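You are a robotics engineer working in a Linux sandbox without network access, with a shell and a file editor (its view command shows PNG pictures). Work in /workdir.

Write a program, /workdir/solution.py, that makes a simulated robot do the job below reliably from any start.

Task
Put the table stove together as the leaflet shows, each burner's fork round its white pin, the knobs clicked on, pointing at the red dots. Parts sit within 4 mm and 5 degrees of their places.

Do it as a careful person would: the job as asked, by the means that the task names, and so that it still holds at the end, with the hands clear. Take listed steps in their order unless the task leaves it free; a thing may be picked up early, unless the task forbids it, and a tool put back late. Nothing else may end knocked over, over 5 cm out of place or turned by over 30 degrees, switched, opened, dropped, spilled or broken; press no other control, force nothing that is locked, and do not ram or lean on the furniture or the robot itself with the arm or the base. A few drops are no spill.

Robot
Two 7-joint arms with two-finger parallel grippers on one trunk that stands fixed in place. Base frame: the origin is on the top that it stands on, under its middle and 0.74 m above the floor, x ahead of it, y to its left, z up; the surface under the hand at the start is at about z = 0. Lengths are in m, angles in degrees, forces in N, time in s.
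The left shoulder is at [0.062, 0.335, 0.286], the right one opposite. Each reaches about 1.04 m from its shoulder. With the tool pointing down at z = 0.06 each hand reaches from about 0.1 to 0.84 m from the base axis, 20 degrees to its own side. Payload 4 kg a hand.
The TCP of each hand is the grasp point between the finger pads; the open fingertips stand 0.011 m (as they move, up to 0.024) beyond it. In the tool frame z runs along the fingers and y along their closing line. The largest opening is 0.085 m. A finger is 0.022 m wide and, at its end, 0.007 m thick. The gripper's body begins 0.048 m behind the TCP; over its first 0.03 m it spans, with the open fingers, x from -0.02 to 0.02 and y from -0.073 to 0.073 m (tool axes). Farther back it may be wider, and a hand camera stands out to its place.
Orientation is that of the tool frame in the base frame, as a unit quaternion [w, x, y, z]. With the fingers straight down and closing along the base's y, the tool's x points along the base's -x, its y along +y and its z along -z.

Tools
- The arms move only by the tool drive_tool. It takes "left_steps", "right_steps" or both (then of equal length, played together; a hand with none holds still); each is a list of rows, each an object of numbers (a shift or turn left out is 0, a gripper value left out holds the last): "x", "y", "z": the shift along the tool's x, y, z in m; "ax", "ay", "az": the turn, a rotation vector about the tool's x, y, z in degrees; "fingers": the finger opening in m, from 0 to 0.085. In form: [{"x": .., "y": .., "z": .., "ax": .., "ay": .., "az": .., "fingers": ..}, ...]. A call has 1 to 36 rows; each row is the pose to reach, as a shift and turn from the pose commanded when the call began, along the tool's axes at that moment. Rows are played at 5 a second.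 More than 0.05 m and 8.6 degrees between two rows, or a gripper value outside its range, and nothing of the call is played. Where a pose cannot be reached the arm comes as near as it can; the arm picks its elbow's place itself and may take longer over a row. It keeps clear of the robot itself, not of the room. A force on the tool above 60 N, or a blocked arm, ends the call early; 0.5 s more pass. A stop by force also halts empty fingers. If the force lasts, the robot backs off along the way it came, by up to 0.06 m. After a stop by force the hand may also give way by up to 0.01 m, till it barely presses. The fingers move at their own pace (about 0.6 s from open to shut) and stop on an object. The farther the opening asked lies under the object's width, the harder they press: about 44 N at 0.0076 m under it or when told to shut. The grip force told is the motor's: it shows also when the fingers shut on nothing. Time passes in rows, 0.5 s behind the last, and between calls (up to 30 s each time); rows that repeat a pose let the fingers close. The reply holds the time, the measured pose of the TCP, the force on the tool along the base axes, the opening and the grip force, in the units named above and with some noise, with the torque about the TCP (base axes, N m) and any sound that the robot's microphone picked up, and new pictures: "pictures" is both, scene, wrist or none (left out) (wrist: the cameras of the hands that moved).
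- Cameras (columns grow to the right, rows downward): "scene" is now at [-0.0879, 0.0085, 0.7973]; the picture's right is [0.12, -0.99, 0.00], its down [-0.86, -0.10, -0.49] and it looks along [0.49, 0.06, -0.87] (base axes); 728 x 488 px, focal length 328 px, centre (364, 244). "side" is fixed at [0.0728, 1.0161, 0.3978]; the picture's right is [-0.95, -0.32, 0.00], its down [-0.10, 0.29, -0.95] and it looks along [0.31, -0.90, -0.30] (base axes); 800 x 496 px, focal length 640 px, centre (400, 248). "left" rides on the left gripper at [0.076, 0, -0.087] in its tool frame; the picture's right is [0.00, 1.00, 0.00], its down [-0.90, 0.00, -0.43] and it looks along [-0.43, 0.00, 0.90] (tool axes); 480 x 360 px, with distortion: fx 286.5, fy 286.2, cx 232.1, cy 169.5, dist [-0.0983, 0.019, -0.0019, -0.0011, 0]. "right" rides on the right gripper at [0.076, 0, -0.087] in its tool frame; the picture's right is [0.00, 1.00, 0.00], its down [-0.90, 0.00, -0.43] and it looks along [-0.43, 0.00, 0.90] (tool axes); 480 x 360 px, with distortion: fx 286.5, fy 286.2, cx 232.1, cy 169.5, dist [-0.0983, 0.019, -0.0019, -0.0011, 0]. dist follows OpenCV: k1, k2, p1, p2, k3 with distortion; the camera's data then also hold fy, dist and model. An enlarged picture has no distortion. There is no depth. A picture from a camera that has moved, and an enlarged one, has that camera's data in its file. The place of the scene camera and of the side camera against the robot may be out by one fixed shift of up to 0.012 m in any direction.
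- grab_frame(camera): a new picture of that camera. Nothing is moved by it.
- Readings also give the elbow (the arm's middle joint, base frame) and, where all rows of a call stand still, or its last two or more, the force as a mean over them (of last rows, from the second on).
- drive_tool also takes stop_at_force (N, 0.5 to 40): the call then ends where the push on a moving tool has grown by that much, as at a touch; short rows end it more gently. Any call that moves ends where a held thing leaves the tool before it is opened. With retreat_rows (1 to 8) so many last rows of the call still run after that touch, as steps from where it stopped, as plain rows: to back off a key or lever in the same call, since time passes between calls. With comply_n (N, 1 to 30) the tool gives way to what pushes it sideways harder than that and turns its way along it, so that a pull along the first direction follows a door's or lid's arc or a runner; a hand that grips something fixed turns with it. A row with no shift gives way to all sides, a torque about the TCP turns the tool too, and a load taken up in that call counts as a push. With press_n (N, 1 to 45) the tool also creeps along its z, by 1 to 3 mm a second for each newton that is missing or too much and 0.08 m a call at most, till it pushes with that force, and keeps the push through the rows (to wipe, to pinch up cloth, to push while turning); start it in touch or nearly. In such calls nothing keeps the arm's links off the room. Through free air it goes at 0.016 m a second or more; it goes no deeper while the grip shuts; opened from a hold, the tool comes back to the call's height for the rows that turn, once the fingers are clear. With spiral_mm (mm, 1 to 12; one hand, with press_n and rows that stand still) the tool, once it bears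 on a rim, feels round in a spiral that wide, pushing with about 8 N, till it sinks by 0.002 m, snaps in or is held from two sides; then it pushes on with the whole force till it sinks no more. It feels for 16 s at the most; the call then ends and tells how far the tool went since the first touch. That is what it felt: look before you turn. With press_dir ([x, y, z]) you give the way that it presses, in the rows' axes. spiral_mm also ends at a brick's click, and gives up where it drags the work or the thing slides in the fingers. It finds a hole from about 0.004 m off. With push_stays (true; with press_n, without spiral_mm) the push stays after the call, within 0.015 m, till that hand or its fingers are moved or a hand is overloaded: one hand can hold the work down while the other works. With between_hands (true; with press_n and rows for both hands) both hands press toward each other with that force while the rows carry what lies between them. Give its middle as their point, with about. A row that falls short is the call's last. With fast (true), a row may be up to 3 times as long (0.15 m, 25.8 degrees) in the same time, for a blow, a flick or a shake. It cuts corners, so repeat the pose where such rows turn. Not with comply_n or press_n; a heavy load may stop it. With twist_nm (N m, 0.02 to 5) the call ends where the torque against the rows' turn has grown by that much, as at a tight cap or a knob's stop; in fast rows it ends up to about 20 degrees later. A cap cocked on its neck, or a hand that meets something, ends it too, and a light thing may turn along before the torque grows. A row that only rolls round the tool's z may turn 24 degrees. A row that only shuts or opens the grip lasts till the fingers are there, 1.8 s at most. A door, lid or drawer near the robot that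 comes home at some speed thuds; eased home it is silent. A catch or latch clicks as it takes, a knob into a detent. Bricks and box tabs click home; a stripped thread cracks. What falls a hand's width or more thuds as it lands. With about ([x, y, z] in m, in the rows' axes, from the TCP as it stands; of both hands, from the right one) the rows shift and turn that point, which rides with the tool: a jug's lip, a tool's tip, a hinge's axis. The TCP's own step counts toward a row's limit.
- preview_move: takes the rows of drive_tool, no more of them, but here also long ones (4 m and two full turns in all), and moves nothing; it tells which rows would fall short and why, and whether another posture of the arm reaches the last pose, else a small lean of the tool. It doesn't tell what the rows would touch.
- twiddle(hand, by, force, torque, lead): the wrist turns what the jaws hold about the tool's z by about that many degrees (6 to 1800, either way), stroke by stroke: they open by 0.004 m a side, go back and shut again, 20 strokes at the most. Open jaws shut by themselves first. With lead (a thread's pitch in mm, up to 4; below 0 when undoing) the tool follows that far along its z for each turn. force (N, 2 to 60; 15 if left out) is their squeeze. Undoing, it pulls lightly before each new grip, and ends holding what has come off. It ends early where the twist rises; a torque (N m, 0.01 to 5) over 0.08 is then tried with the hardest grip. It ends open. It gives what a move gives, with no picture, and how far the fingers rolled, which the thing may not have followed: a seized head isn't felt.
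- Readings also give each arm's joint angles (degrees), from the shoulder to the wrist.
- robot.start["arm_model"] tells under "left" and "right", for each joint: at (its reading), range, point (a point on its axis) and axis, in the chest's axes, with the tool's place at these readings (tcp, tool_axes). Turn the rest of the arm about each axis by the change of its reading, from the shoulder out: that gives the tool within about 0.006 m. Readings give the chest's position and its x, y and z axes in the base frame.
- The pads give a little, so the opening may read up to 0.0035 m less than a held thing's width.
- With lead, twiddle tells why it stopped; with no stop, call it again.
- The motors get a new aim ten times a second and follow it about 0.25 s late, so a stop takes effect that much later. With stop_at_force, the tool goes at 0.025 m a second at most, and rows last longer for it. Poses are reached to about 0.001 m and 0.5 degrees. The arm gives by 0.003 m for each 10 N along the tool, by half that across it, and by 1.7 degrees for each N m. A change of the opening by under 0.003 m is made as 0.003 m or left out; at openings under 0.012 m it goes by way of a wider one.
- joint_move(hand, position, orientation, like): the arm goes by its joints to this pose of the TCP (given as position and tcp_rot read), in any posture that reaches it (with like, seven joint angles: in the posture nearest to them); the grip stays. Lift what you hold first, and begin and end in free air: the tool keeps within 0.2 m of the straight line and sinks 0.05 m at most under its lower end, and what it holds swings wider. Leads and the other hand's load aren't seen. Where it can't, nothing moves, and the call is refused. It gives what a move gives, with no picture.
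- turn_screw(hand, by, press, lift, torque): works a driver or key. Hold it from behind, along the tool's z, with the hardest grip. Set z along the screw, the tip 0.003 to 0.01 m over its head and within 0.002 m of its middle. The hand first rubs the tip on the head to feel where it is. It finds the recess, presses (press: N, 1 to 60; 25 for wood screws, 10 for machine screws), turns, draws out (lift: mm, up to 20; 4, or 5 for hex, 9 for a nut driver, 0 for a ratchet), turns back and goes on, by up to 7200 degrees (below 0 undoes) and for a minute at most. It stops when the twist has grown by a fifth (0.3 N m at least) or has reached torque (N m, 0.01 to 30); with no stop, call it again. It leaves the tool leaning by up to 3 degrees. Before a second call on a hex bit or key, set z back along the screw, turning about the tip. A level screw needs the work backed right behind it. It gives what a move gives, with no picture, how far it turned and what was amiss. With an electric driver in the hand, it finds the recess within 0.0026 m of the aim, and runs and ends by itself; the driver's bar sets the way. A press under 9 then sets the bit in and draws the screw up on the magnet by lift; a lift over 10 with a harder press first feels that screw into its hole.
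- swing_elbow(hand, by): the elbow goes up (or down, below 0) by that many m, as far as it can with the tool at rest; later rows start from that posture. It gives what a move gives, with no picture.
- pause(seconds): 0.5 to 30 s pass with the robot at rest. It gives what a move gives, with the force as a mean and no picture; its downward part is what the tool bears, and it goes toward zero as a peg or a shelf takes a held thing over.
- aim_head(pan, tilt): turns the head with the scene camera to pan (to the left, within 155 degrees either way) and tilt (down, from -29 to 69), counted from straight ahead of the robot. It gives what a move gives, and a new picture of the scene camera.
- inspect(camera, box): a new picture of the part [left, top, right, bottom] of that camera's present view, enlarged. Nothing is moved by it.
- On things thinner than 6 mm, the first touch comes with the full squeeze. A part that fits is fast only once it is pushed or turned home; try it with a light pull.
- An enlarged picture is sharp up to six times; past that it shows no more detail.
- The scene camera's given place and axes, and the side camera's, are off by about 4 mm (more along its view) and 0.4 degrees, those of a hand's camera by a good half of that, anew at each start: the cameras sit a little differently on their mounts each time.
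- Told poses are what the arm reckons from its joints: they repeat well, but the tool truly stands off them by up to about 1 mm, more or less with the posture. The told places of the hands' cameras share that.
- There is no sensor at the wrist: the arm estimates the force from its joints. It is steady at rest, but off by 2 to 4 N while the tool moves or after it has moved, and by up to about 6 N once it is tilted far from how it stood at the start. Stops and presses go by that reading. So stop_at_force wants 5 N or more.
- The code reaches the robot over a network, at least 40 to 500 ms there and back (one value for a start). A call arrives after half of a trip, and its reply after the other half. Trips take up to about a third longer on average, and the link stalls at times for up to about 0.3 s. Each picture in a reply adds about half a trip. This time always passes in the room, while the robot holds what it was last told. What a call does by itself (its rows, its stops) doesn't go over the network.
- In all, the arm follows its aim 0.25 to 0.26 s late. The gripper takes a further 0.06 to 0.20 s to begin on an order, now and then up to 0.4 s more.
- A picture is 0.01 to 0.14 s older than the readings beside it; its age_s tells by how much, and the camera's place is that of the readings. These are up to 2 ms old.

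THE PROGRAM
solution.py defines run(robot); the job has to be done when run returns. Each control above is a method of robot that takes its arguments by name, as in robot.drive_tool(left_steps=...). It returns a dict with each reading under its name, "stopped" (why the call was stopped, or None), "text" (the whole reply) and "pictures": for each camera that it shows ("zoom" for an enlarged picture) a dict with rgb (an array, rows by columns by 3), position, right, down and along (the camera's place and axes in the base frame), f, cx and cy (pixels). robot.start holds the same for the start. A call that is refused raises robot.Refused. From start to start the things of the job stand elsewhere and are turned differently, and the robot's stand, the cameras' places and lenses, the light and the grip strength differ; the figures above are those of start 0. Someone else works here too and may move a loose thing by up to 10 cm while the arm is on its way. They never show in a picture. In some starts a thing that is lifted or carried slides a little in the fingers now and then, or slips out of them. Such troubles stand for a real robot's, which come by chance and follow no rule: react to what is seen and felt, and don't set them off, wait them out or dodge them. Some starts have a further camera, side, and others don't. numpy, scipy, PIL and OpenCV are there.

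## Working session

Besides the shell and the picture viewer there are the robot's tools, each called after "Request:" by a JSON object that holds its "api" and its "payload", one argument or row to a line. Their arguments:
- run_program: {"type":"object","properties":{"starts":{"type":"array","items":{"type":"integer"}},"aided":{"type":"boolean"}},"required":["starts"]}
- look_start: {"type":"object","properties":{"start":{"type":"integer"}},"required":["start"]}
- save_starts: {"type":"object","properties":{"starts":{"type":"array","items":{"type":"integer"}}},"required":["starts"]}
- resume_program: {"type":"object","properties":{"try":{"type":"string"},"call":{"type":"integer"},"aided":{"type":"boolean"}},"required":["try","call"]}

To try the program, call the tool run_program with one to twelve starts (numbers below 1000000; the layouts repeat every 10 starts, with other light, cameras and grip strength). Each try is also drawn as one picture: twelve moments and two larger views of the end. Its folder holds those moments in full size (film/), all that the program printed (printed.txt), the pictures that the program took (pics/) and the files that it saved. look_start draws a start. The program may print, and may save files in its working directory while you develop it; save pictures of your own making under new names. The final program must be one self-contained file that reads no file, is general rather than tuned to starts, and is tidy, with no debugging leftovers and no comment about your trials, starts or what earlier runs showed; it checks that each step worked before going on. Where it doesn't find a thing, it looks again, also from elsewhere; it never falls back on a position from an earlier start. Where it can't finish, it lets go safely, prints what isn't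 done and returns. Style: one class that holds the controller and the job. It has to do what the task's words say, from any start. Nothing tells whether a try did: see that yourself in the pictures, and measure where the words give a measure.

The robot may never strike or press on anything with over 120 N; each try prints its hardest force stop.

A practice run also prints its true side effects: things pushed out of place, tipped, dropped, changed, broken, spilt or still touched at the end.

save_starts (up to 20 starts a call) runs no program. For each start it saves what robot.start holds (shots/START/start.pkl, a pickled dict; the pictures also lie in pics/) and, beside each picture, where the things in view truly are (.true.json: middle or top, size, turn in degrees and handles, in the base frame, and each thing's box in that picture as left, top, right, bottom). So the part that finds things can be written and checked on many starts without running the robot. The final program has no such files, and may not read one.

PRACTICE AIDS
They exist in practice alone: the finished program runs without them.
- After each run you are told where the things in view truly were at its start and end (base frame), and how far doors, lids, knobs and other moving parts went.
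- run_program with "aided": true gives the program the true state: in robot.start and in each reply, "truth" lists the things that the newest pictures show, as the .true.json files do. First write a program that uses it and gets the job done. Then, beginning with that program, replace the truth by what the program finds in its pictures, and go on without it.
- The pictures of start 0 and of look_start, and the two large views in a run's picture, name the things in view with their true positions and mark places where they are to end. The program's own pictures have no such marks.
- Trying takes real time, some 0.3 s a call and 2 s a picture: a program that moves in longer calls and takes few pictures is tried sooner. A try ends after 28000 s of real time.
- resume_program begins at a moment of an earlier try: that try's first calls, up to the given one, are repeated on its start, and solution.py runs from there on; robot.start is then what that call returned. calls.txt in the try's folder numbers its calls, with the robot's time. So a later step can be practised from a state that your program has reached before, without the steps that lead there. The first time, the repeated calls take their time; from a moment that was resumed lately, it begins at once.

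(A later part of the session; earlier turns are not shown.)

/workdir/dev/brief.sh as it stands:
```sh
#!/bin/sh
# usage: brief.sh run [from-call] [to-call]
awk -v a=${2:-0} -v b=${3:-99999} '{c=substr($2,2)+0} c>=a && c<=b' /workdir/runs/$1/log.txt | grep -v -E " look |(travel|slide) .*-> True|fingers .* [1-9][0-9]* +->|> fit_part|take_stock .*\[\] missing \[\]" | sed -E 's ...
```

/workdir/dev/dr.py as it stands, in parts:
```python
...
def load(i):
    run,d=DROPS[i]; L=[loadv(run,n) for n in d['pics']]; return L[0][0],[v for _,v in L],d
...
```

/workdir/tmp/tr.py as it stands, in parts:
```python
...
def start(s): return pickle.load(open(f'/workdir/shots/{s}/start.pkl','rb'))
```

Request:
{"api": "run_program", "payload": {
  "starts": [20,21,22,23,24,25],
  "aided": true
}}

```text
start 20: the program ran to its end; ended at 855 s after 273 calls; force stops 0; side effects: none; picture: runs/015_start20/film.png
truly, at the start (base frame, m): table stove middle [0.329, -0.001, 0.057], turned 6.0 degrees; drip pan middle [0.231, 0.308, 0.008], turned -85.0 degrees; large burner middle [0.277, 0.467, 0.016], turned 70.0 degrees; large flame ring middle [0.225, 0.195, 0.01], turned 0.0 degrees; large burner cap middle [0.654, 0.468, 0.008], turned 35.0 degrees; pan support middle [0.458, 0.378, 0.037], turned -94.0 degrees; knob ring middle [0.406, 0.2, 0.005], turned -119.0 degrees; drip pan middle [0.281, -0.242, 0.008], turned -83.0 degrees; small burner middle [0.316, -0.397, 0.016], turned 77.0 degrees; small flame ring middle [0.164, -0.405, 0.01], turned -90.0 degrees; small burner cap middle [0.574, -0.46, 0.008], turned -75.0 degrees; pan support middle [0.582, -0.305, 0.037], turned 3.0 degrees; knob ring middle [0.402, -0.315, 0.005], turned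 -83.0 degrees; gas knob middle [0.195, 0.47, 0.014], turned -130.0 degrees; gas knob middle [0.39, -0.452, 0.014], turned 48.0 degrees; leaflet middle [0.685, 0.049, 0.133], turned -92.0 degrees
truly, at the end (base frame, m): table stove middle [0.329, -0.001, 0.057], turned 6.0 degrees; drip pan middle [0.408, 0.043, 0.078], turned -79.0 degrees; large burner middle [0.35, 0.51, 0.016], turned -138.0 degrees; large flame ring middle [0.225, 0.195, 0.01], turned 0.0 degrees; large burner cap middle [0.654, 0.468, 0.008], turned 35.0 degrees; pan support middle [0.458, 0.378, 0.037], turned -94.0 degrees; knob ring middle [0.406, 0.2, 0.005], turned -119.0 degrees; drip pan middle [0.224, 0.023, 0.078], turned -120.0 degrees; small burner middle [0.316, -0.397, 0.016], turned 77.0 degrees; small flame ring middle [0.164, -0.405, 0.01], turned -90.0 degrees; small burner cap middle [0.574, -0.46, 0.008], turned -75.0 degrees; pan support middle [0.582, -0.305, 0.037], turned 3.0 degrees; knob ring middle [0.402, -0.315, 0.005], turned -83.0 degrees; gas knob middle [0.195, 0.47, 0.014], turned -130.0 degrees; gas knob middle [0.39, -0.452, 0.014], turned 48.0 degrees
Stopped: the large burner is not to be found. Not fitted: large burner, small burner, large flame ring, small flame ring, large burner cap, small burner cap, pan support, pan support, knob ring, knob ring, gas knob, gas knob
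real 866 pics 58

start 21: the program ran to its end; ended at 965 s after 467 calls; force stops 0; side effects: none; picture: runs/015_start21/film.png
truly, at the start (base frame, m): table stove middle [0.347, -0.265, 0.057], turned -87.0 degrees; drip pan middle [0.286, 0.056, 0.008], turned -81.0 degrees; large burner middle [0.187, 0.191, 0.016], turned 63.0 degrees; large flame ring middle [0.382, 0.255, 0.01], turned 45.0 degrees; large burner cap middle [0.278, 0.335, 0.008], turned -89.0 degrees; pan support middle [0.478, 0.077, 0.037], turned 26.0 degrees; knob ring middle [0.389, 0.345, 0.005], turned 83.0 degrees; drip pan middle [0.167, -0.585, 0.008], turned -12.0 degrees; small burner middle [0.3, -0.595, 0.016], turned -174.0 degrees; small flame ring middle [0.217, -0.72, 0.01], turned -168.0 degrees; small burner cap middle [0.465, -0.793, 0.008], turned -72.0 degrees; pan support middle [0.502, -0.597, 0.037], turned -26.0 degrees; knob ring middle [0.646, -0.699, 0.005], turned 90.0 degrees; gas knob middle [0.292, 0.222, 0.014], turned -59.0 degrees; gas knob middle [0.314, -0.74, 0.014], turned 25.0 degrees; leaflet middle [0.704, -0.205, 0.133], turned -88.0 degrees
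truly, at the end (base frame, m): table stove middle [0.347, -0.265, 0.057], turned -87.0 degrees; drip pan middle [0.379, -0.163, 0.078], turned -109.0 degrees; large burner middle [0.382, -0.161, 0.092], turned -89.0 degrees; large flame ring middle [0.291, -0.131, 0.089], turned 82.0 degrees; large burner cap middle [0.291, -0.131, 0.078], turned -144.0 degrees; pan support middle [0.385, -0.346, 0.107], turned 3.0 degrees; knob ring middle [0.255, -0.168, 0.075], turned 138.0 degrees; drip pan middle [0.385, -0.345, 0.078], turned 62.0 degrees; small burner middle [0.39, -0.345, 0.092], turned -88.0 degrees; small flame ring middle [0.348, -0.32, 0.098], turned 176.0 degrees; small burner cap middle [0.342, -0.316, 0.09], turned 87.0 degrees; pan support middle [0.377, -0.162, 0.107], turned -87.0 degrees; knob ring middle [0.263, -0.351, 0.075], turned -159.0 degrees; gas knob middle [0.263, -0.352, 0.093], turned -89.0 degrees; gas knob middle [0.254, -0.168, 0.093], turned -87.0 degrees
The stove is put together.
real 938 pics 135

start 22: the program ran to its end; ended at 10 s after 2 calls; force stops 0; side effects: none; picture: runs/015_start22/film.png
truly, at the start (base frame, m): table stove middle [0.318, -0.049, 0.057], turned -180.0 degrees; drip pan middle [0.223, 0.314, 0.008], turned -25.0 degrees; large burner middle [0.206, 0.486, 0.016], turned -155.0 degrees; large flame ring middle [0.459, 0.39, 0.01], turned 69.0 degrees; large burner cap middle [0.635, 0.355, 0.008], turned 147.0 degrees; pan support middle [0.484, 0.194, 0.037], turned 103.0 degrees; knob ring middle [0.65, 0.537, 0.005], turned 147.0 degrees; drip pan middle [0.197, -0.288, 0.008], turned 86.0 degrees; small burner middle [0.126, -0.439, 0.016], turned 160.0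 degrees; small flame ring middle [0.424, -0.498, 0.01], turned 118.0 degrees; small burner cap middle [0.405, -0.427, 0.008], turned 90.0 degrees; pan support middle [0.494, -0.301, 0.037], turned -93.0 degrees; knob ring middle [0.646, -0.475, 0.005], turned -76.0 degrees; gas knob middle [0.436, 0.545, 0.014], turned 32.0 degrees; gas knob middle [0.322, -0.412, 0.014], turned -111.0 degrees; leaflet middle [0.705, -0.027, 0.133], turned -89.0 degrees
truly, at the end (base frame, m): table stove middle [0.318, -0.049, 0.057], turned -180.0 degrees; drip pan middle [0.223, 0.314, 0.008], turned -25.0 degrees; large burner middle [0.206, 0.486, 0.016], turned -155.0 degrees; large flame ring middle [0.459, 0.39, 0.01], turned 69.0 degrees; large burner cap middle [0.635, 0.355, 0.008], turned 147.0 degrees; pan support middle [0.484, 0.194, 0.037], turned 103.0 degrees; knob ring middle [0.65, 0.537, 0.005], turned 147.0 degrees; drip pan middle [0.197, -0.288, 0.008], turned 86.0 degrees; small burner middle [0.126, -0.439, 0.016], turned 160.0 degrees; small flame ring middle [0.424, -0.498, 0.01], turned 118.0 degrees; small burner cap middle [0.405, -0.427, 0.008], turned 90.0 degrees; pan support middle [0.494, -0.301, 0.037], turned -93.0 degrees; knob ring middle [0.646, -0.475, 0.005], turned -76.0 degrees; gas knob middle [0.436, 0.545, 0.014], turned 32.0 degrees; gas knob middle [0.322, -0.412, 0.014], turned -111.0 degrees; leaflet middle [0.705, -0.027, 0.133], turned -89.0 degrees
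Stopped: the arms cannot be moved out of the view. Not fitted: drip pan, drip pan, large burner, small burner, large flame ring, small flame ring, large burner cap, small burner cap, pan support, pan support, knob ring, knob ring, gas knob, gas knob
real 4 pics 0

start 23: the program ran to its end; ended at 765 s after 349 calls; force stops 0; side effects: none; picture: runs/015_start23/film.png
truly, at the start (base frame, m): table stove middle [0.356, -0.26, 0.057], turned -90.0 degrees; drip pan middle [0.198, 0.03, 0.008], turned -97.0 degrees; large burner middle [0.218, 0.158, 0.016], turned -158.0 degrees; large flame ring middle [0.415, 0.345, 0.01], turned 133.0 degrees; large burner cap middle [0.17, 0.302, 0.008], turned 100.0 degrees; pan support middle [0.501, 0.041, 0.037], turned -10.0 degrees; knob ring middle [0.35, 0.053, 0.005], turned -147.0 degrees; drip pan middle [0.29, -0.55, 0.008], turned -90.0 degrees; small burner middle [0.102, -0.595, 0.016], turned 159.0 degrees; small flame ring middle [0.16, -0.391, 0.01], turned 150.0 degrees; small burner cap middle [0.358, -0.777, 0.008], turned 149.0 degrees; pan support middle [0.452, -0.555, 0.037], turned -92.0 degrees; knob ring middle [0.509, -0.716, 0.005], turned 92.0 degrees; gas knob middle [0.305, 0.334, 0.014], turned -93.0 degrees; gas knob middle [0.226, -0.72, 0.014], turned -6.0 degrees; leaflet middle [0.706, -0.351, 0.133], turned -90.0 degrees
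truly, at the end (base frame, m): table stove middle [0.356, -0.26, 0.057], turned -90.0 degrees; drip pan middle [0.39, -0.16, 0.078], turned -141.0 degrees; large burner middle [0.396, -0.16, 0.092], turned -90.0 degrees; large flame ring middle [0.392, -0.16, 0.11], turned 88.0 degrees; large burner cap middle [0.392, -0.159, 0.12], turned 130.0 degrees; pan support middle [0.392, -0.344, 0.107], turned -90.0 degrees; knob ring middle [0.267, -0.16, 0.075], turned -176.0 degrees; drip pan middle [0.391, -0.343, 0.078], turned -46.0 degrees; small burner middle [0.396, -0.342, 0.092], turned -90.0 degrees; small flame ring middle [0.39, -0.342, 0.11], turned 109.0 degrees; small burner cap middle [0.389, -0.341, 0.12], turned -138.0 degrees; pan support middle [0.39, -0.159, 0.107], turned -90.0 degrees; knob ring middle [0.268, -0.343, 0.075], turned 106.0 degrees; gas knob middle [0.268, -0.343, 0.093], turned -90.0 degrees; gas knob middle [0.268, -0.159, 0.093], turned -90.0 degrees
The stove is put together.
real 739 pics 101

start 24: the program ran to its end; ended at 730 s after 418 calls; force stops 0; side effects: none; picture: runs/015_start24/film.png
truly, at the start (base frame, m): table stove middle [0.334, 0.036, 0.057], turned -25.0 degrees; drip pan middle [0.262, 0.338, 0.008], turned -100.0 degrees; large burner middle [0.146, 0.478, 0.016], turned 36.0 degrees; large flame ring middle [0.57, 0.563, 0.01], turned 7.0 degrees; large burner cap middle [0.292, 0.479, 0.008], turned 160.0 degrees; pan support middle [0.475, 0.363, 0.037], turned -76.0 degrees; knob ring middle [0.441, 0.638, 0.005], turned 5.0 degrees; drip pan middle [0.216, -0.259, 0.008], turned -88.0 degrees; small burner middle [0.25, -0.398, 0.016], turned -56.0 degrees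; small flame ring middle [0.552, -0.502, 0.01], turned -7.0 degrees; small burner cap middle [0.623, -0.319, 0.008], turned 44.0 degrees; pan support middle [0.466, -0.31, 0.037], turned 0.0 degrees; knob ring middle [0.614, -0.419, 0.005], turned 31.0 degrees; gas knob middle [0.206, 0.565, 0.014], turned 77.0 degrees; gas knob middle [0.182, -0.499, 0.014], turned 135.0 degrees; leaflet middle [0.683, -0.008, 0.133], turned -89.0 degrees
truly, at the end (base frame, m): table stove middle [0.334, 0.036, 0.057], turned -25.0 degrees; drip pan middle [0.257, 0.11, 0.078], turned -156.0 degrees; large burner middle [0.26, 0.115, 0.092], turned -23.0 degrees; large flame ring middle [0.257, 0.109, 0.11], turned -95.0 degrees; large burner cap middle [0.258, 0.109, 0.12], turned 75.0 degrees; pan support middle [0.425, 0.033, 0.107], turned -114.0 degrees; knob ring middle [0.206, -0.002, 0.075], turned -128.0 degrees; drip pan middle [0.424, 0.033, 0.078], turned -86.0 degrees; small burner middle [0.426, 0.038, 0.092], turned -25.0 degrees; small flame ring middle [0.424, 0.034, 0.11], turned 58.0 degrees; small burner cap middle [0.425, 0.034, 0.12], turned 94.0 degrees; pan support middle [0.258, 0.109, 0.107], turned 65.0 degrees; knob ring middle [0.373, -0.078, 0.075], turned 81.0 degrees; gas knob middle [0.206, -0.002, 0.093], turned -24.0 degrees; gas knob middle [0.373, -0.078, 0.093], turned -25.0 degrees
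The stove is put together.
real 709 pics 112

start 25: the program ran to its end; ended at 712 s after 371 calls; force stops 0; side effects: none; picture: runs/015_start25/film.png
truly, at the start (base frame, m): table stove middle [0.302, 0.043, 0.057], turned 175.0 degrees; drip pan middle [0.211, 0.324, 0.008], turned 6.0 degrees; large burner middle [0.114, 0.523, 0.016], turned -135.0 degrees; large flame ring middle [0.366, 0.504, 0.01], turned -104.0 degrees; large burner cap middle [0.645, 0.424, 0.008], turned 118.0 degrees; pan support middle [0.465, 0.337, 0.037], turned -102.0 degrees; knob ring middle [0.587, 0.605, 0.005], turned -151.0 degrees; drip pan middle [0.291, -0.232, 0.008], turned -149.0 degrees; small burner middle [0.202, -0.371, 0.016], turned -56.0 degrees; small flame ring middle [0.376, -0.385, 0.01], turned 135.0 degrees; small burner cap middle [0.481, -0.461, 0.008], turned 150.0 degrees; pan support middle [0.527, -0.287, 0.037], turned -68.0 degrees; knob ring middle [0.205, -0.462, 0.005], turned 15.0 degrees; gas knob middle [0.248, 0.527, 0.014], turned -101.0 degrees; gas knob middle [0.33, -0.477, 0.014], turned 33.0 degrees; leaflet middle [0.677, 0.083, 0.133], turned -93.0 degrees
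truly, at the end (base frame, m): table stove middle [0.302, 0.043, 0.057], turned 175.0 degrees; drip pan middle [0.217, 0.015, 0.078], turned 31.0 degrees; large burner middle [0.4, -0.006, 0.092], turned 172.0 degrees; large flame ring middle [0.4, 0.0, 0.11], turned 171.0 degrees; large burner cap middle [0.4, 0.0, 0.12], turned 36.0 degrees; pan support middle [0.217, 0.016, 0.107], turned 175.0 degrees; knob ring middle [0.41, 0.122, 0.075], turned 114.0 degrees; drip pan middle [0.4, -0.001, 0.078], turned -167.0 degrees; small burner middle [0.216, 0.01, 0.092], turned 175.0 degrees; small flame ring middle [0.217, 0.017, 0.11], turned -140.0 degrees; small burner cap middle [0.217, 0.017, 0.12], turned -125.0 degrees; pan support middle [0.401, -0.002, 0.107], turned -95.0 degrees; knob ring middle [0.228, 0.137, 0.075], turned 100.0 degrees; gas knob middle [0.227, 0.138, 0.093], turned 175.0 degrees; gas knob middle [0.411, 0.121, 0.093], turned 175.0 degrees
The stove is put together.
real 710 pics 101
```

```bash
cd /workdir; cat runs/015_start22/log.txt | cut -c1-250; cat runs/015_start22/calls.txt | cut -c1-300; echo; dev/brief.sh 015_start20 60 140 | head -90
```

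```text
   4 c2  travel left <189.8 574.1 368.0 y62.0 t0.0>  -> True err[-0.1  0.2  0.2] 0.2 q[ 57  -5   5 100   0  85   0] F[-0.4, 0.3, -2.2] w85.0
   4 c2  travel right <189.8 -574.1 368.0 y-62.0 t0.0>  -> False err[294.5 326.9 -78.3] 117.9 q[ -30   33   69   86  -31   82 -140] F[0.0, -0.1, 0.1] w85.0
   4 c2  travel right <189.8 -574.1 368.0 y-62.0 t0.0>  -> False err[294.5 326.9 -78.3] 117.9 q[ -30   33   69   86  -31   82 -140] F[0.0, -0.1, 0.1] w85.0
   4 c2 travel right <189.8 -574.1 368.0 y-62.0 t0.0>  -> False err[294.5 326.9 -78.3] 117.9 q[ -30   33   69   86  -31   82 -140] F[0.0, -0.1, 0.1] w85.0
1 5.7 s joint_move
2 10.2 s joint_move

c60 take_stock left -> [] missing [large flame ring]
c66 take_stock right -> [] missing [large flame ring]
c72 take_stock left -> [] missing [large flame ring]
c78 search [drip pan,large burner,small burner,large flame ring,small flame ring,large burner cap,small burner cap,pan support,knob ring,gas knob] -> True [pan support<581.0 -304.8 0.0 y3.1 
c78 > work_on drip pan 0
c78 plan drip pan 0 -> plan left c1.0 lean-0 w5 st0 spotNone 
c78 plan drip pan 0 -> plan right c1.4 lean-0 w5 st0 spotNone 
c78 plan drip pan 0 -> plan left c1.0 lean-0 w5 st0 spotNone 
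c82 measure left -> True drip pan<280.8 -241.7 0.0 y0.0 t0.0>s0.99n140
c82 plan drip pan 0 -> plan left c0.5 lean-0 w5 st0 spotNone 
c84 measure left -> True drip pan<280.9 -241.9 0.0 y0.0 t0.0>s0.85n133
c87 fingers left 0 -> None w4.3
c88 find_in_hand -> None s0.95 change[ 2.1 -0.6 -1. ][ 0.1 -0.2 -0.5] E[0.6 0.2 1.5] tt0/0
c89 pick drip pan 0 -> True 
c92 find_in_hand -> None s0.73 change[-0.1 -0.6 2. ][ 1.5 -0.4 -0. ] E[ 0.4 -0. 1.8] tt2/2
c92 find_stove left -> None stove<316.2 33.0 -0.0 y6.5 t0.0>s0.70n152
c94 find_in_hand -> None s0.65 change[ 0.3 -0.5 -0.7][ 0.3 0.1 -0.1] E[0.5 0.2 2.5] tt1/1
c94 find_stove left -> None stove<316.1 33.3 -0.0 y6.6 t0.0>s0.68n136
c96 find_in_hand -> None s0.73 change[0.1 0.1 0. ][ 0.2 -0.1 -0. ] E[0.3 0.6 2.8] tt1/0
c96 find_stove left -> None stove<315.9 33.4 -0.0 y6.6 t0.0>s0.66n129
c97 slide left <285.8 32.0 95.7 y-83.9 t2.1> {'stop_at_force': 7} -> False err[-0.4 0.4 6.4] 0.1 q[-49 26 -3 116 -1 38 33] F[-0.7, 0.8, 1.7] w4.1
c97 lower <285.8 32.0 99.7 y-83.9 t2.1> True -> True 
c100 set_down stove<315.9 33.4 -0.0 y6.6 t0.0>s0.91n211 array(24, 4, 4) -> True 
c101 sits_right left drip pan<224.5 22.7 70.0 y-38.4 t0.0>s0.85n133 -> True drip pan<223.7 23.8 69.2 y-38.4 t2.8>s0.73n138
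c101 work_on drip pan 0 -> None 
c101 > work_on drip pan 1
c101 plan drip pan 1 -> plan right c1.4 lean-0 w5 st1 spotNone 
c101 plan drip pan 1 -> plan right c1.4 lean-0 w5 st1 spotNone 
c107 measure right -> True drip pan<230.5 307.1 0.0 y0.0 t0.0>s0.99n138
c107 plan drip pan 1 -> plan right c0.5 lean-0 w5 st1 spotNone 
c109 measure right -> True drip pan<230.8 307.1 0.0 y0.0 t0.0>s0.99n127
c112 fingers right 0 -> None w3.2
c113 find_in_hand -> None s0.91 change[ 0.9 0.7 -0.7][-0.1 0.2 0.2] E[-0.7 -0.3 1. ] tt0/0
c114 pick drip pan 1 -> True 
c117 find_in_hand -> None s0.79 change[0.2 0.4 1.5][-1.6 0.1 0. ] E[-0.1 -0.5 1.4] tt2/1
c117 find_stove right -> None stove<315.8 32.5 -0.0 y6.5 t0.0>s0.87n52
c119 find_in_hand -> None s0.74 change[-0.4 -0.2 0.3][-0.4 -0.1 -0.1] E[ 0.3 -0.1 0.9] tt0/0
c119 find_stove right -> None stove<315.9 32.5 -0.0 y6.4 t0.0>s0.83n52
c120 slide right <464.6 17.2 96.3 y66.5 t2.0> {'stop_at_force': 7} -> False err[-0.1 0.4 5.2] 0.4 q[ 39 42 2 84 0 55 -27] F[-2.4, -3.0, 0.1] w3.2
c120 lower <464.6 17.2 100.3 y66.5 t2.0> True -> True 
c123 set_down stove<315.9 32.5 -0.0 y6.4 t0.0>s0.91n211 array(24, 4, 4) -> True 
c124 sits_right right drip pan<407.3 42.8 70.0 y6.4 t0.0>s0.99n127 -> True drip pan<407.6 42.8 70.2 y6.4 t0.5>s0.88n139
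c124 work_on drip pan 1 -> None 
c124 > work_on large burner 0
c124 plan large burner 0 -> plan left c1.4 lean-0 w54 st0 spotNone 
c124 plan large burner 0 -> plan left c1.4 lean-0 w54 st0 spotNone 
c129 measure left -> True large burner<282.0 464.0 0.0 y70.2 t0.0>s0.93n186
c129 plan large burner 0 -> plan left c1.1 lean-0 w54 st0 spotNone 
c131 measure left -> True large burner<282.2 463.6 0.0 y69.9 t0.0>s0.92n186
c134 fingers left 0 -> None w53.7
c135 find_in_hand -> None s0.82 change[ 0.6 -0.8 -0.4][ 0.6 -0.7 0.1] E[-0.7 -0.8 0.5]dy1 tt1/1
c136 pick large burner 0 -> True 
c137 !! joint_move ['stopped (left hand): the held thing left the tool; the commanded pose is now the measured one']
c138 > lose large burner<282.2 463.6 0.0 y69.9 t0.0>s0.92n186 <308.5 432.4 134.3 y139.1 t0.1> True
c140 fingers left 85.0 -> None w85.0
```

```bash
cd /workdir; dev/brief.sh 015_start21 0 99999 | grep -n -E "work_on [a-z]|lose|!!|sits_right|OFF|lower" | cut -c1-200 | head -90
```

```text
6:c34 > work_on drip pan 0
21:c50 lower <409.9 -215.0 100.0 y33.1 t2.2> True -> True 
23:c54 sits_right right drip pan<376.2 -162.7 70.0 y-27.0 t0.0>s1.00n132 -> True drip pan<375.5 -162.1 69.9 y-27.0 t0.8>s0.86n139
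24:c54 work_on drip pan 0 -> None 
25:c54 > work_on drip pan 1
32:c60 work_on drip pan 1 -> None 
33:c60 > work_on drip pan 1
37:c62 work_on drip pan 1 -> None 
38:c62 > work_on drip pan 1
52:c78 lower <383.8 -282.5 101.9 y2.9 t2.2> True -> True 
54:c82 sits_right right drip pan<385.0 -346.2 70.0 y77.8 t0.0>s0.99n132 -> True drip pan<384.4 -345.3 70.1 y77.8 t0.8>s0.83n139
55:c82 work_on drip pan 1 -> None 
56:c82 > work_on large burner 0
70:c98 lower <377.7 -161.8 115.0 y3.0 t0.8> True -> True 
72:c102 sits_right right large burner<377.2 -162.3 76.0 y-87.2 t0.0>s0.95n186 -> True large burner<377.0 -162.6 76.1 y-86.9 t0.1>s0.75n186
73:c102 work_on large burner 0 -> None 
74:c102 > work_on small burner 1
88:c118 lower <385.8 -345.5 117.2 y2.7 t0.4> True -> True 
90:c122 sits_right right small burner<385.3 -346.3 76.0 y-87.1 t0.0>s0.92n161 -> True small burner<385.3 -346.0 76.1 y-86.7 t0.9>s0.78n161
91:c122 work_on small burner 1 -> None 
92:c122 > work_on large flame ring 0
106:c138 lower <376.1 -162.4 127.0 y33.0 t0.7> True -> True 
108:c142 sits_right right large flame ring<376.9 -162.4 100.0 y-27.0 t0.0>s0.91n102 -> True large flame ring<375.5 -162.9 100.3 y-27.0 t0.3>s0.96n102
109:c142 work_on large flame ring 0 -> None 
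110:c142 > work_on small flame ring 1
124:c159 lower <385.7 -345.4 129.9 y2.9 t0.1> True -> True 
126:c163 sits_right right small flame ring<385.0 -346.1 100.0 y77.9 t0.0>s1.00n77 -> True small flame ring<385.3 -345.8 100.1 y77.9 t0.3>s0.97n77
127:c163 work_on small flame ring 1 -> None 
128:c163 > work_on large burner cap 0
142:c180 lower <375.6 -162.2 138.4 y32.9 t0.5> True -> True 
144:c184 sits_right right large burner cap<377.0 -162.4 113.0 y-42.1 t0.0>s0.80n59 -> True large burner cap<376.8 -161.9 113.0 y-42.1 t0.9>s0.92n59
145:c184 work_on large burner cap 0 -> None 
146:c184 > work_on small burner cap 1
160:c201 lower <384.3 -345.9 140.1 y2.9 t0.8> True -> True 
162:c205 sits_right right small burner cap<385.3 -346.3 113.0 y47.9 t0.0>s0.89n46 -> True small burner cap<385.5 -346.1 113.1 y47.9 t1.1>s0.87n46
163:c205 work_on small burner cap 1 -> None 
164:c205 > work_on pan support 0
174:c218 find_in_hand -> None s0.30 change[0. 0. 0.][ 0. -0. -0.] E[-7.3 -1.4 -9.3]dy-0 tt13/0 OFF
176:c220 find_in_hand -> None s0.24 change[0. 0. 0.][ 0. -0. -0.] E[-6.7 -1.7 -8.7]dy-0 tt12/0 OFF
179:c221 lower <336.2 -162.9 156.0 y2.6 t0.3> True -> False 
180:c224 find_in_hand -> None s0.23 change[0. 0. 0.][ 0. -0. -0.] E[ 1.1 -14.2 -13.8]dy-0 tt22/0 OFF
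182:c226 find_in_hand -> None s0.31 change[0. 0. 0.][ 0. -0. -0.] E[ 0.9 -14.5 -14. ]dy-0 tt22/0 OFF
185:c227 lower <377.5 -203.1 156.0 y92.6 t0.3> True -> False 
186:c231 find_in_hand -> None s0.24 change[0. 0. 0.][ 0. -0. -0.] E[ -0.4 13.9 -11. ]dy-1 tt20/0 OFF
193:c236 lower <374.4 -115.1 160.6 y-87.4 t2.0> True -> True 
195:c240 sits_right right pan support<375.9 -161.6 70.0 y2.8 t0.0>s0.98n193 -> True pan support<375.9 -161.1 70.1 y2.9 t0.3>s0.92n189
196:c240 work_on pan support 0 -> None 
197:c240 > work_on pan support 1
211:c255 lower <345.0 -347.3 155.9 y2.6 t0.2> True -> True 
213:c259 sits_right right pan support<385.0 -346.0 70.0 y2.8 t0.0>s0.97n192 -> True pan support<384.6 -345.2 70.1 y3.0 t0.3>s0.93n198
214:c259 work_on pan support 1 -> None 
215:c259 > work_on knob ring 0
232:c279 lower <253.8 -168.4 92.0 y32.8 t1.0> True -> False 
238:c285 lower <253.9 -168.4 92.0 y-12.2 t1.0> True -> False 
244:c293 lower <253.8 -168.8 92.0 y152.8 t1.0> True -> False 
251:c307 lower <68.8 -139.6 29.1 y30.0 t30.3> False -> True 
253:c310 > lose knob ring<60.2 -144.9 10.1 y62.5 t25.0>s0.93n107 <60.2 -144.9 10.1 y62.5 t25.0> True
256:c316 lose knob ring<60.2 -144.9 10.1 y62.5 t25.0>s0.93n107 <60.2 -144.9 10.1 y62.5 t25.0> True -> None 
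258:c316 work_on knob ring 0 -> None 
259:c316 > work_on knob ring 0
274:c335 lower <254.3 -167.4 92.1 y-27.2 t1.1> True -> False 
282:c343 lower <252.9 -167.7 90.9 y17.7 t2.1> True -> False 
288:c350 lower <255.1 -169.2 90.9 y-147.3 t2.1> True -> False 
293:c357 lower <130.6 -179.2 20.8 y-60.0 t2.1> False -> True 
295:c360 > lose knob ring<130.0 -180.3 0.0 y-60.0 t0.0>s0.69n107 <130.0 -180.3 0.0 y-60.0 t0.0> True
299:c366 lose knob ring<130.0 -180.3 0.0 y-60.0 t0.0>s0.69n107 <130.0 -180.3 0.0 y-60.0 t0.0> True -> None 
301:c366 work_on knob ring 0 -> None 
302:c366 > work_on knob ring 0
319:c384 lower <254.7 -168.3 91.4 y167.7 t0.2> True -> False 
327:c393 lower <255.3 -168.5 92.2 y62.7 t0.9> True -> True 
329:c397 sits_right left knob ring<255.4 -169.9 70.0 y122.7 t0.0>s0.81n107 -> True knob ring<254.4 -169.2 70.0 y122.7 t1.2>s0.79n107
330:c397 work_on knob ring 0 -> None 
331:c397 > work_on knob ring 1
345:c412 lower <262.7 -351.5 94.0 y-42.5 t7.8> True -> True 
347:c416 sits_right left knob ring<262.5 -351.8 70.0 y47.6 t0.0>s0.87n107 -> True knob ring<262.8 -351.2 69.2 y47.6 t1.5>s0.77n107
348:c416 work_on knob ring 1 -> None 
349:c416 > work_on gas knob 0
364:c437 !! drive_tool ['heard: snap']
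366:c438 lower <255.3 -168.0 117.5 y-177.5 t14.7> True -> True 
368:c442 sits_right right gas knob<254.1 -168.0 80.0 y-87.4 t0.0>s0.89n93 -> True gas knob<253.1 -167.3 80.5 y-87.3 t0.1>s0.85n98
369:c442 work_on gas knob 0 -> None 
370:c442 > work_on gas knob 1
386:c461 !! drive_tool ['heard: snap']
388:c462 lower <264.3 -350.5 117.4 y1.1 t9.7> True -> True 
390:c466 sits_right right gas knob<262.5 -351.8 80.0 y-87.4 t0.0>s0.86n102 -> True gas knob<262.4 -351.4 79.6 y-86.7 t0.7>s0.70n98
391:c466 work_on gas knob 1 -> None 
```

```bash
cd /workdir; dev/brief.sh 015_start21 205 300; cat dev/ov.py
```

```text
c205 sits_right right small burner cap<385.3 -346.3 113.0 y47.9 t0.0>s0.89n46 -> True small burner cap<385.5 -346.1 113.1 y47.9 t1.1>s0.87n46
c205 work_on small burner cap 1 -> None 
c205 > work_on pan support 0
c205 plan pan support 0 -> plan right c0.2 lean-0 w5 st0 spotNone 
c205 plan pan support 0 -> plan right c0.3 lean-0 w5 st0 spotNone 
c205 plan pan support 0 -> plan right c0.2 lean-0 w5 st0 spotNone 
c208 measure right -> True pan support<502.2 -596.9 0.0 y64.1 t0.0>s0.99n202
c208 plan pan support 0 -> plan right c0.0 lean-0 w5 st0 spotNone 
c210 measure right -> True pan support<502.0 -597.2 0.0 y64.1 t0.0>s0.98n193
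c213 fingers right 0 -> None w4.7
c214 find_in_hand -> None s0.97 change[ 0.3 0.7 -0.4][ 0.2 -0.2 -0.2] E[-0.4 -1. 0.3]dy0 tt0/0
c215 pick pan support 0 -> True 
c218 find_in_hand -> None s0.30 change[0. 0. 0.][ 0. -0. -0.] E[-7.3 -1.4 -9.3]dy-0 tt13/0 OFF
c218 find_stove right -> None stove<381.3 -254.5 0.0 y-87.1 t0.0>s0.69n100
c220 find_in_hand -> None s0.24 change[0. 0. 0.][ 0. -0. -0.] E[-6.7 -1.7 -8.7]dy-0 tt12/0 OFF
c220 find_stove right -> None stove<381.3 -254.0 0.0 y-87.2 t0.0>s0.67n92
c221 slide right <336.2 -162.9 152.0 y2.6 t0.3> {'stop_at_force': 7} -> False err[ 1.7 -0.2 8.9] 0.8 q[ 29 14 2 122 -2 44 30] F[3.6, -0.9, -2.3] w4.7
c221 lower <336.2 -162.9 156.0 y2.6 t0.3> True -> False 
c224 find_in_hand -> None s0.23 change[0. 0. 0.][ 0. -0. -0.] E[ 1.1 -14.2 -13.8]dy-0 tt22/0 OFF
c224 find_stove right -> None stove<381.2 -254.3 0.0 y-87.2 t0.0>s0.60n57
c226 find_in_hand -> None s0.31 change[0. 0. 0.][ 0. -0. -0.] E[ 0.9 -14.5 -14. ]dy-0 tt22/0 OFF
c226 find_stove right -> None stove<381.2 -254.4 0.0 y-87.2 t0.0>s0.71n56
c227 slide right <377.5 -203.1 152.0 y92.6 t0.3> {'stop_at_force': 7} -> False err[ 0.6 -0. 15. ] 0.2 q[ 19 16 3 118 -1 47 -70] F[-1.1, -1.2, -3.3] w4.7
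c227 lower <377.5 -203.1 156.0 y92.6 t0.3> True -> False 
c231 find_in_hand -> None s0.24 change[0. 0. 0.][ 0. -0. -0.] E[ -0.4 13.9 -11. ]dy-1 tt20/0 OFF
c231 find_stove right -> None stove<380.6 -253.8 0.0 y-87.1 t0.0>s0.53n60
c233 find_in_hand -> None s0.87 change[ 3.4 -0.8 5.5][ 0.4 -1.5 -0. ] E[-1.2 0.1 -0.1]dy-0 tt1/2
c233 find_stove right -> None stove<380.4 -253.8 0.0 y-87.2 t0.0>s0.80n44
c235 find_in_hand -> None s0.85 change[-0.3 0.2 0.5][-0.3 -0.3 0. ] E[-0.4 0.1 0.1]dy-0 tt0/0
c235 find_stove right -> None stove<380.4 -253.5 0.0 y-87.2 t0.0>s0.78n46
c236 slide right <374.4 -115.1 156.6 y-87.4 t2.0> {'stop_at_force': 7} -> False err[0.2 0.1 4.1] 0.2 q[ 36 21 -1 110 -2 50 124] F[0.3, 0.5, -0.6] w4.7
c236 lower <374.4 -115.1 160.6 y-87.4 t2.0> True -> True 
c239 set_down stove<380.4 -253.5 0.0 y-87.2 t0.0>s0.94n211 array(4, 4, 4) -> True 
c240 sits_right right pan support<375.9 -161.6 70.0 y2.8 t0.0>s0.98n193 -> True pan support<375.9 -161.1 70.1 y2.9 t0.3>s0.92n189
c240 work_on pan support 0 -> None 
c240 > work_on pan support 1
c240 plan pan support 1 -> plan right c0.2 lean-0 w5 st1 spotNone 
c240 plan pan support 1 -> plan right c0.2 lean-0 w5 st1 spotNone 
c242 measure right -> True pan support<477.1 77.1 0.0 y26.7 t0.0>s0.97n205
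c242 plan pan support 1 -> plan right c0.0 lean-0 w5 st1 spotNone 
c244 measure right -> True pan support<477.3 76.7 0.0 y26.7 t0.0>s0.97n192
c247 fingers right 0 -> None w4.7
c248 find_in_hand -> None s0.98 change[-0.2 0.1 -0.6][ 0.3 -0.2 -0.2] E[-0. -0.9 0.3]dy0 tt0/0
c249 pick pan support 1 -> True 
c252 find_in_hand -> None s0.96 change[0.8 0.4 0.2][-0.2 0. 0. ] E[-0.7 -0.4 0.1]dy-0 tt0/0
c252 find_stove right -> None stove<380.6 -254.0 0.0 y-87.1 t0.0>s0.73n90
c254 find_in_hand -> None s0.93 change[-0.7 -0.2 -0.1][-0. 0. -0.] E[-0.6 0. 0. ]dy0 tt0/0
c254 find_stove right -> None stove<380.5 -254.1 0.0 y-87.2 t0.0>s0.77n83
c255 slide right <345.0 -347.3 151.9 y2.6 t0.2> {'stop_at_force': 7} -> False err[-0.7 -0.3 4.3] 0.3 q[ -3 10 -1 128 0 42 -6] F[-0.1, 0.7, -2.4] w4.7
c255 lower <345.0 -347.3 155.9 y2.6 t0.2> True -> True 
c258 set_down stove<380.5 -254.1 0.0 y-87.2 t0.0>s0.94n211 array(4, 4, 4) -> True 
c259 sits_right right pan support<385.0 -346.0 70.0 y2.8 t0.0>s0.97n192 -> True pan support<384.6 -345.2 70.1 y3.0 t0.3>s0.93n198
c259 work_on pan support 1 -> None 
c259 > work_on knob ring 0
c259 plan knob ring 0 -> plan right c1.8 lean-0 w47 st0 spotNone 
c259 plan knob ring 0 -> plan left c1.9 lean-0 w47 st0 spotNone 
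c259 plan knob ring 0 -> plan right c1.8 lean-0 w47 st0 spotNone 
c262 measure right -> True knob ring<646.1 -698.7 0.0 y0.0 t0.0>s0.93n107
c262 plan knob ring 0 -> plan right c1.4 lean-0 w47 st0 spotNone 
c264 measure right -> True knob ring<645.6 -699.0 0.0 y0.0 t0.0>s0.93n107
c267 fingers right 0 -> None w48.0
c268 find_in_hand -> None s0.76 change[-0.7 0.9 0.7][-0.2 -0.6 -0. ] E[-1.2 -0.1 -1.2] tt0/1
c269 pick knob ring 0 -> True 
c274 find_in_hand -> None s0.85 change[ 0.4 -0.2 -1.1][0.1 0.9 0. ] E[-0.6 -0.4 -0.1] tt1/1
c274 find_stove right -> None stove<381.1 -254.4 0.0 y-87.2 t0.0>s0.82n56
c276 find_in_hand -> None s0.87 change[-0. -0.2 -0.9][0.1 0.5 0. ] E[-0.3 -0.2 1.1] tt0/1
c276 find_stove right -> None stove<381.1 -254.7 0.0 y-87.2 t0.0>s0.80n51
c278 find_in_hand -> None s0.84 change[ 0.7 -0.3 0.3][0.1 0.2 0. ] E[ 0.5 -0.3 0.4] tt0/1
c278 find_stove right -> None stove<381.2 -254.5 0.0 y-87.2 t0.0>s0.77n53
c279 slide right <253.8 -168.4 88.0 y32.8 t1.0> {'stop_at_force': 7} -> False err[-0.3 -0.3 19.8] 0.0 q[ 39 15 1 137 0 30 7] F[0.1, 0.0, 0.7] w48.0
c279 lower <253.8 -168.4 92.0 y32.8 t1.0> True -> False 
c282 find_in_hand -> None s0.18 change[0. 0. 0.][ 0. 0. -0.] E[ 0.2 -0.4 0.4] tt38/0
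c282 find_stove right -> None stove<380.7 -254.3 0.0 y-87.2 t0.0>s0.89n36
c284 find_in_hand -> None s0.16 change[0. 0. 0.][ 0. 0. -0.] E[-0.7 -0.1 0.1] tt38/0
c284 find_stove right -> None stove<381.0 -254.3 0.0 y-87.2 t0.0>s0.81n36
c285 slide right <253.9 -168.4 88.0 y-12.2 t1.0> {'stop_at_force': 7} -> False err[-0.2 -0.1 31.7] 0.3 q[ 38 12 0 136 1 32 50] F[-0.1, -0.2, 0.9] w48.0
c285 lower <253.9 -168.4 92.0 y-12.2 t1.0> True -> False 
c290 find_in_hand -> None s0.25 change[0. 0. 0.][ 0. 0. -0.] E[0.3 0.8 0.9] tt38/0
c290 find_stove right -> None stove<381.0 -254.0 0.0 y-87.3 t0.0>s0.65n23
c292 find_in_hand -> None s0.37 change[0. 0. 0.][ 0. 0. -0.] E[ 0.9 0.3 -0.8] tt20/0
c292 find_stove right -> None stove<381.0 -254.1 0.0 y-87.2 t0.0>s0.55n20
c293 slide right <253.8 -168.8 88.0 y152.8 t1.0> {'stop_at_force': 7} -> False err[-0.3 0.1 31.6] 0.2 q[ 39 12 2 137 -2 31 -111] F[-1.5, -0.4, 2.1] w48.0
c293 lower <253.8 -168.8 92.0 y152.8 t1.0> True -> False 
c294 set_down stove<381.2 -254.5 0.0 y-87.2 t0.0>s0.94n211 array(24, 4, 4) -> False 
c298 find_in_hand -> None s0.79 change[ 1.9 -0. -2.1][-0.7 2.4 0. ] E[0.5 0.9 0.6] tt5/2
c300 find_in_hand -> None s0.81 change[ 0.9 -0.1 -1.2][-0.1 0.9 -0. ] E[0.7 1.6 2.1] tt2/1
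# usage: ov.py run cols width crop  call[:part-substring] ...
import sys; sys.path.insert(0,'/workdir/dev')
from viz import *
import re
def pics(run):
    return {int(m[1]):int(m[2]) for m in re.finditer(r' c(\d+) +look \w+ (\d+)',open(f'/workdir/runs/{run}/log.txt').read())}
def at(run,c):
    P=pics(run); return loadv(run,P[max(k for k in P if k<=c)])
if __name__=='__main__':
    run,cols,w,crop=sys.argv[1],*map(int,sys.argv[2:5]); ims=[]
    for a in sys.argv[5:]:
        c,_,name=a.partition(":"); r,_,c=c.rpartition("@"); S,v=at(run+r,int(c)); T=things_of(S)
        if name:
            tool=S.d['tool']; sel=sorted([t for t in T if name.replace('_',' ') in t.kind.name],key=lambda t:length(t.pose[:3,3]-tool[:3,3]))[:1]
            print(a,desc(sighting([v],sel[0].kind,sel[0].pose)))
            ims.append(draw(v,sel,max(3,round(w/crop/2)) if crop else 3,crop=crop*max(3,round(w/crop/2)) if crop else None,gain=1.8))
        else: ims.append(draw(v,T+[S.stove],2))
    show(ims,cols,w)
```

View /workdir/runs/015_start21/film.png

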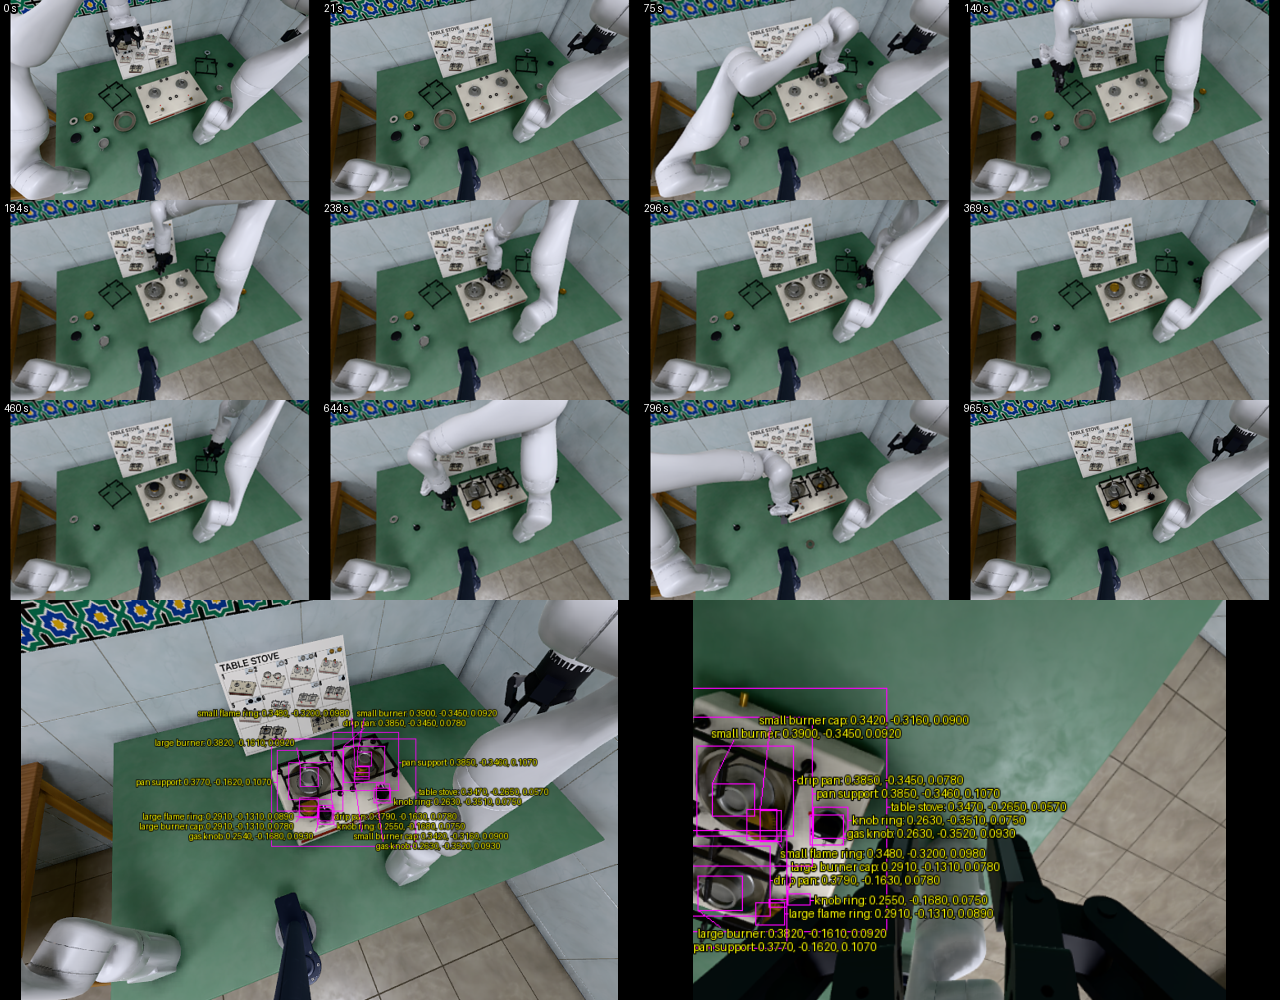

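```bash
cd /workdir; ls shots; python3 - <<'E'
import pickle,glob,os
for d in sorted(glob.glob('shots/*'),key=lambda s:int(s.split('/')[1])):
    s=pickle.load(open(d+'/start.pkl','rb')); print(d,s['left_position'],s['right_position'],s['left_joint angles'],s['right_joint angles'])
E
grep -h find_in_hand runs/015_*/log.txt | sed -E 's/.*None s//' | awk '{s=$1; b=int(s*10); h[b]++} END{for(b=0;b<=10;b++) print b/10,h[b]}'; grep find_in_hand runs/015_*/log.txt | grep -E "s0\.[0-5]|OFF" | sed -E 's/ +/ /g; s/runs.015_//; s/.log.txt//' | cut -c1-170
```

```text
0
1
2
3
4
5
6
7
8
9
shots/0 [0.3652, 0.0893, 0.3708] [0.3688, -0.2751, 0.3536] [24.6, 11.1, -16.9, 82.8, 3.2, 86.5, 138.6] [116.4, -30.2, 70.9, 99.2, 28.5, 91.3, 132.5]
shots/1 [0.5414, -0.0471, 0.3073] [0.1679, -0.6626, 0.3492] [33.3, 46.3, -15.1, 37.8, 11.0, 96.9, 137.4] [-56.2, 5.0, 17.8, 93.6, -1.6, 81.6, -105.8]
shots/2 [0.3627, 0.1003, 0.3601] [0.4255, -0.1741, 0.3448] [20.0, 10.3, -20.9, 86.0, 3.7, 84.4, 139.1] [-11.0, 16.8, -46.0, 85.0, 12.1, 83.3, 144.8]
shots/3 [0.541, -0.056, 0.2943] [0.4366, -0.6128, 0.3022] [39.3, 46.1, 2.0, 39.1, -1.4, 94.8, 141.9] [-20.7, 23.5, 25.3, 79.3, -10.0, 79.4, -134.1]
shots/4 [0.3973, 0.2314, 0.2951] [0.4524, -0.0812, 0.3456] [-7.3, 8.8, -27.1, 100.3, 4.2, 71.8, 159.3] [21.0, 22.2, -17.7, 72.7, 6.7, 86.0, 142.1]
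shots/5 [0.3764, 0.2628, 0.3368] [0.3608, -0.1065, 0.3748] [122.5, -33.9, 72.4, 100.5, 32.0, 90.7, 127.0] [16.3, 9.7, -24.6, 84.3, 4.1, 86.9, 139.2]
shots/6 [0.46, -0.0021, 0.3818] [0.4154, -0.47, 0.2862] [35.4, 30.0, -8.7, 52.9, 4.4, 97.3, 137.6] [22.9, 15.9, 57.7, 98.8, -14.0, 73.0, -142.1]
shots/7 [0.4593, -0.0096, 0.3716] [0.1664, -0.6623, 0.3658] [34.5, 30.8, -11.9, 53.8, 6.1, 95.9, 136.0] [-46.3, 4.6, 28.9, 91.3, -2.2, 84.6, -104.6]
shots/8 [0.4392, 0.136, 0.2857] [0.4046, -0.2183, 0.3698] [2.2, 20.9, -34.9, 88.8, 12.3, 74.1, 141.3] [-36.4, 19.3, -75.0, 86.3, 18.7, 88.6, 141.8]
shots/9 [0.4585, -0.0307, 0.3802] [0.4585, -0.5236, 0.2808] [43.1, 32.8, 2.5, 48.0, -1.4, 99.4, 138.8] [0.7, 22.0, 38.8, 88.3, -14.1, 74.7, -140.3]
0 
0.1 3
0.2 6
0.3 4
0.4 
0.5 
0.6 4
0.7 44
0.8 91
0.9 68
1 3
start21: 502 c218 find_in_hand view -> None s0.30 change[0. 0. 0.][ 0. -0. -0.] E[-7.3 -1.4 -9.3]dy-0 tt13/0 OFF
start21: 505 c220 find_in_hand view -> None s0.24 change[0. 0. 0.][ 0. -0. -0.] E[-6.7 -1.7 -8.7]dy-0 tt12/0 OFF
start21: 519 c224 find_in_hand view -> None s0.23 change[0. 0. 0.][ 0. -0. -0.] E[ 1.1 -14.2 -13.8]dy-0 tt22/0 OFF
start21: 522 c226 find_in_hand view -> None s0.31 change[0. 0. 0.][ 0. -0. -0.] E[ 0.9 -14.5 -14. ]dy-0 tt22/0 OFF
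start21: 538 c231 find_in_hand view -> None s0.24 change[0. 0. 0.][ 0. -0. -0.] E[ -0.4 13.9 -11. ]dy-1 tt20/0 OFF
start21: 604 c282 find_in_hand view -> None s0.18 change[0. 0. 0.][ 0. 0. -0.] E[ 0.2 -0.4 0.4] tt38/0
start21: 605 c284 find_in_hand view -> None s0.16 change[0. 0. 0.][ 0. 0. -0.] E[-0.7 -0.1 0.1] tt38/0
start21: 618 c290 find_in_hand view -> None s0.25 change[0. 0. 0.][ 0. 0. -0.] E[0.3 0.8 0.9] tt38/0
start21: 621 c292 find_in_hand view -> None s0.37 change[0. 0. 0.][ 0. 0. -0.] E[ 0.9 0.3 -0.8] tt20/0
start21: 746 c347 find_in_hand view -> None s0.18 change[0. 0. 0.][ 0. 0. -0.] E[-0.3 0.8 0.9] tt35/0
start21: 748 c349 find_in_hand view -> None s0.29 change[0. 0. 0.][ 0. 0. -0.] E[-0.3 0.6 1.7] tt35/0
start21: 765 c354 find_in_hand view -> None s0.31 change[0. 0. 0.][ 0. 0. -0.] E[ 0.3 -1. 0.7] tt31/0
start21: 767 c356 find_in_hand view -> None s0.23 change[0. 0. 0.][ 0. 0. -0.] E[-0.7 -0.5 0.8] tt31/0
start25: 515 c219 find_in_hand view -> None s0.88 change[-0.6 -0.4 -0.4][0.1 0.3 0. ] E[-1.2 -2. 1.2] tt1/0 OFF
```

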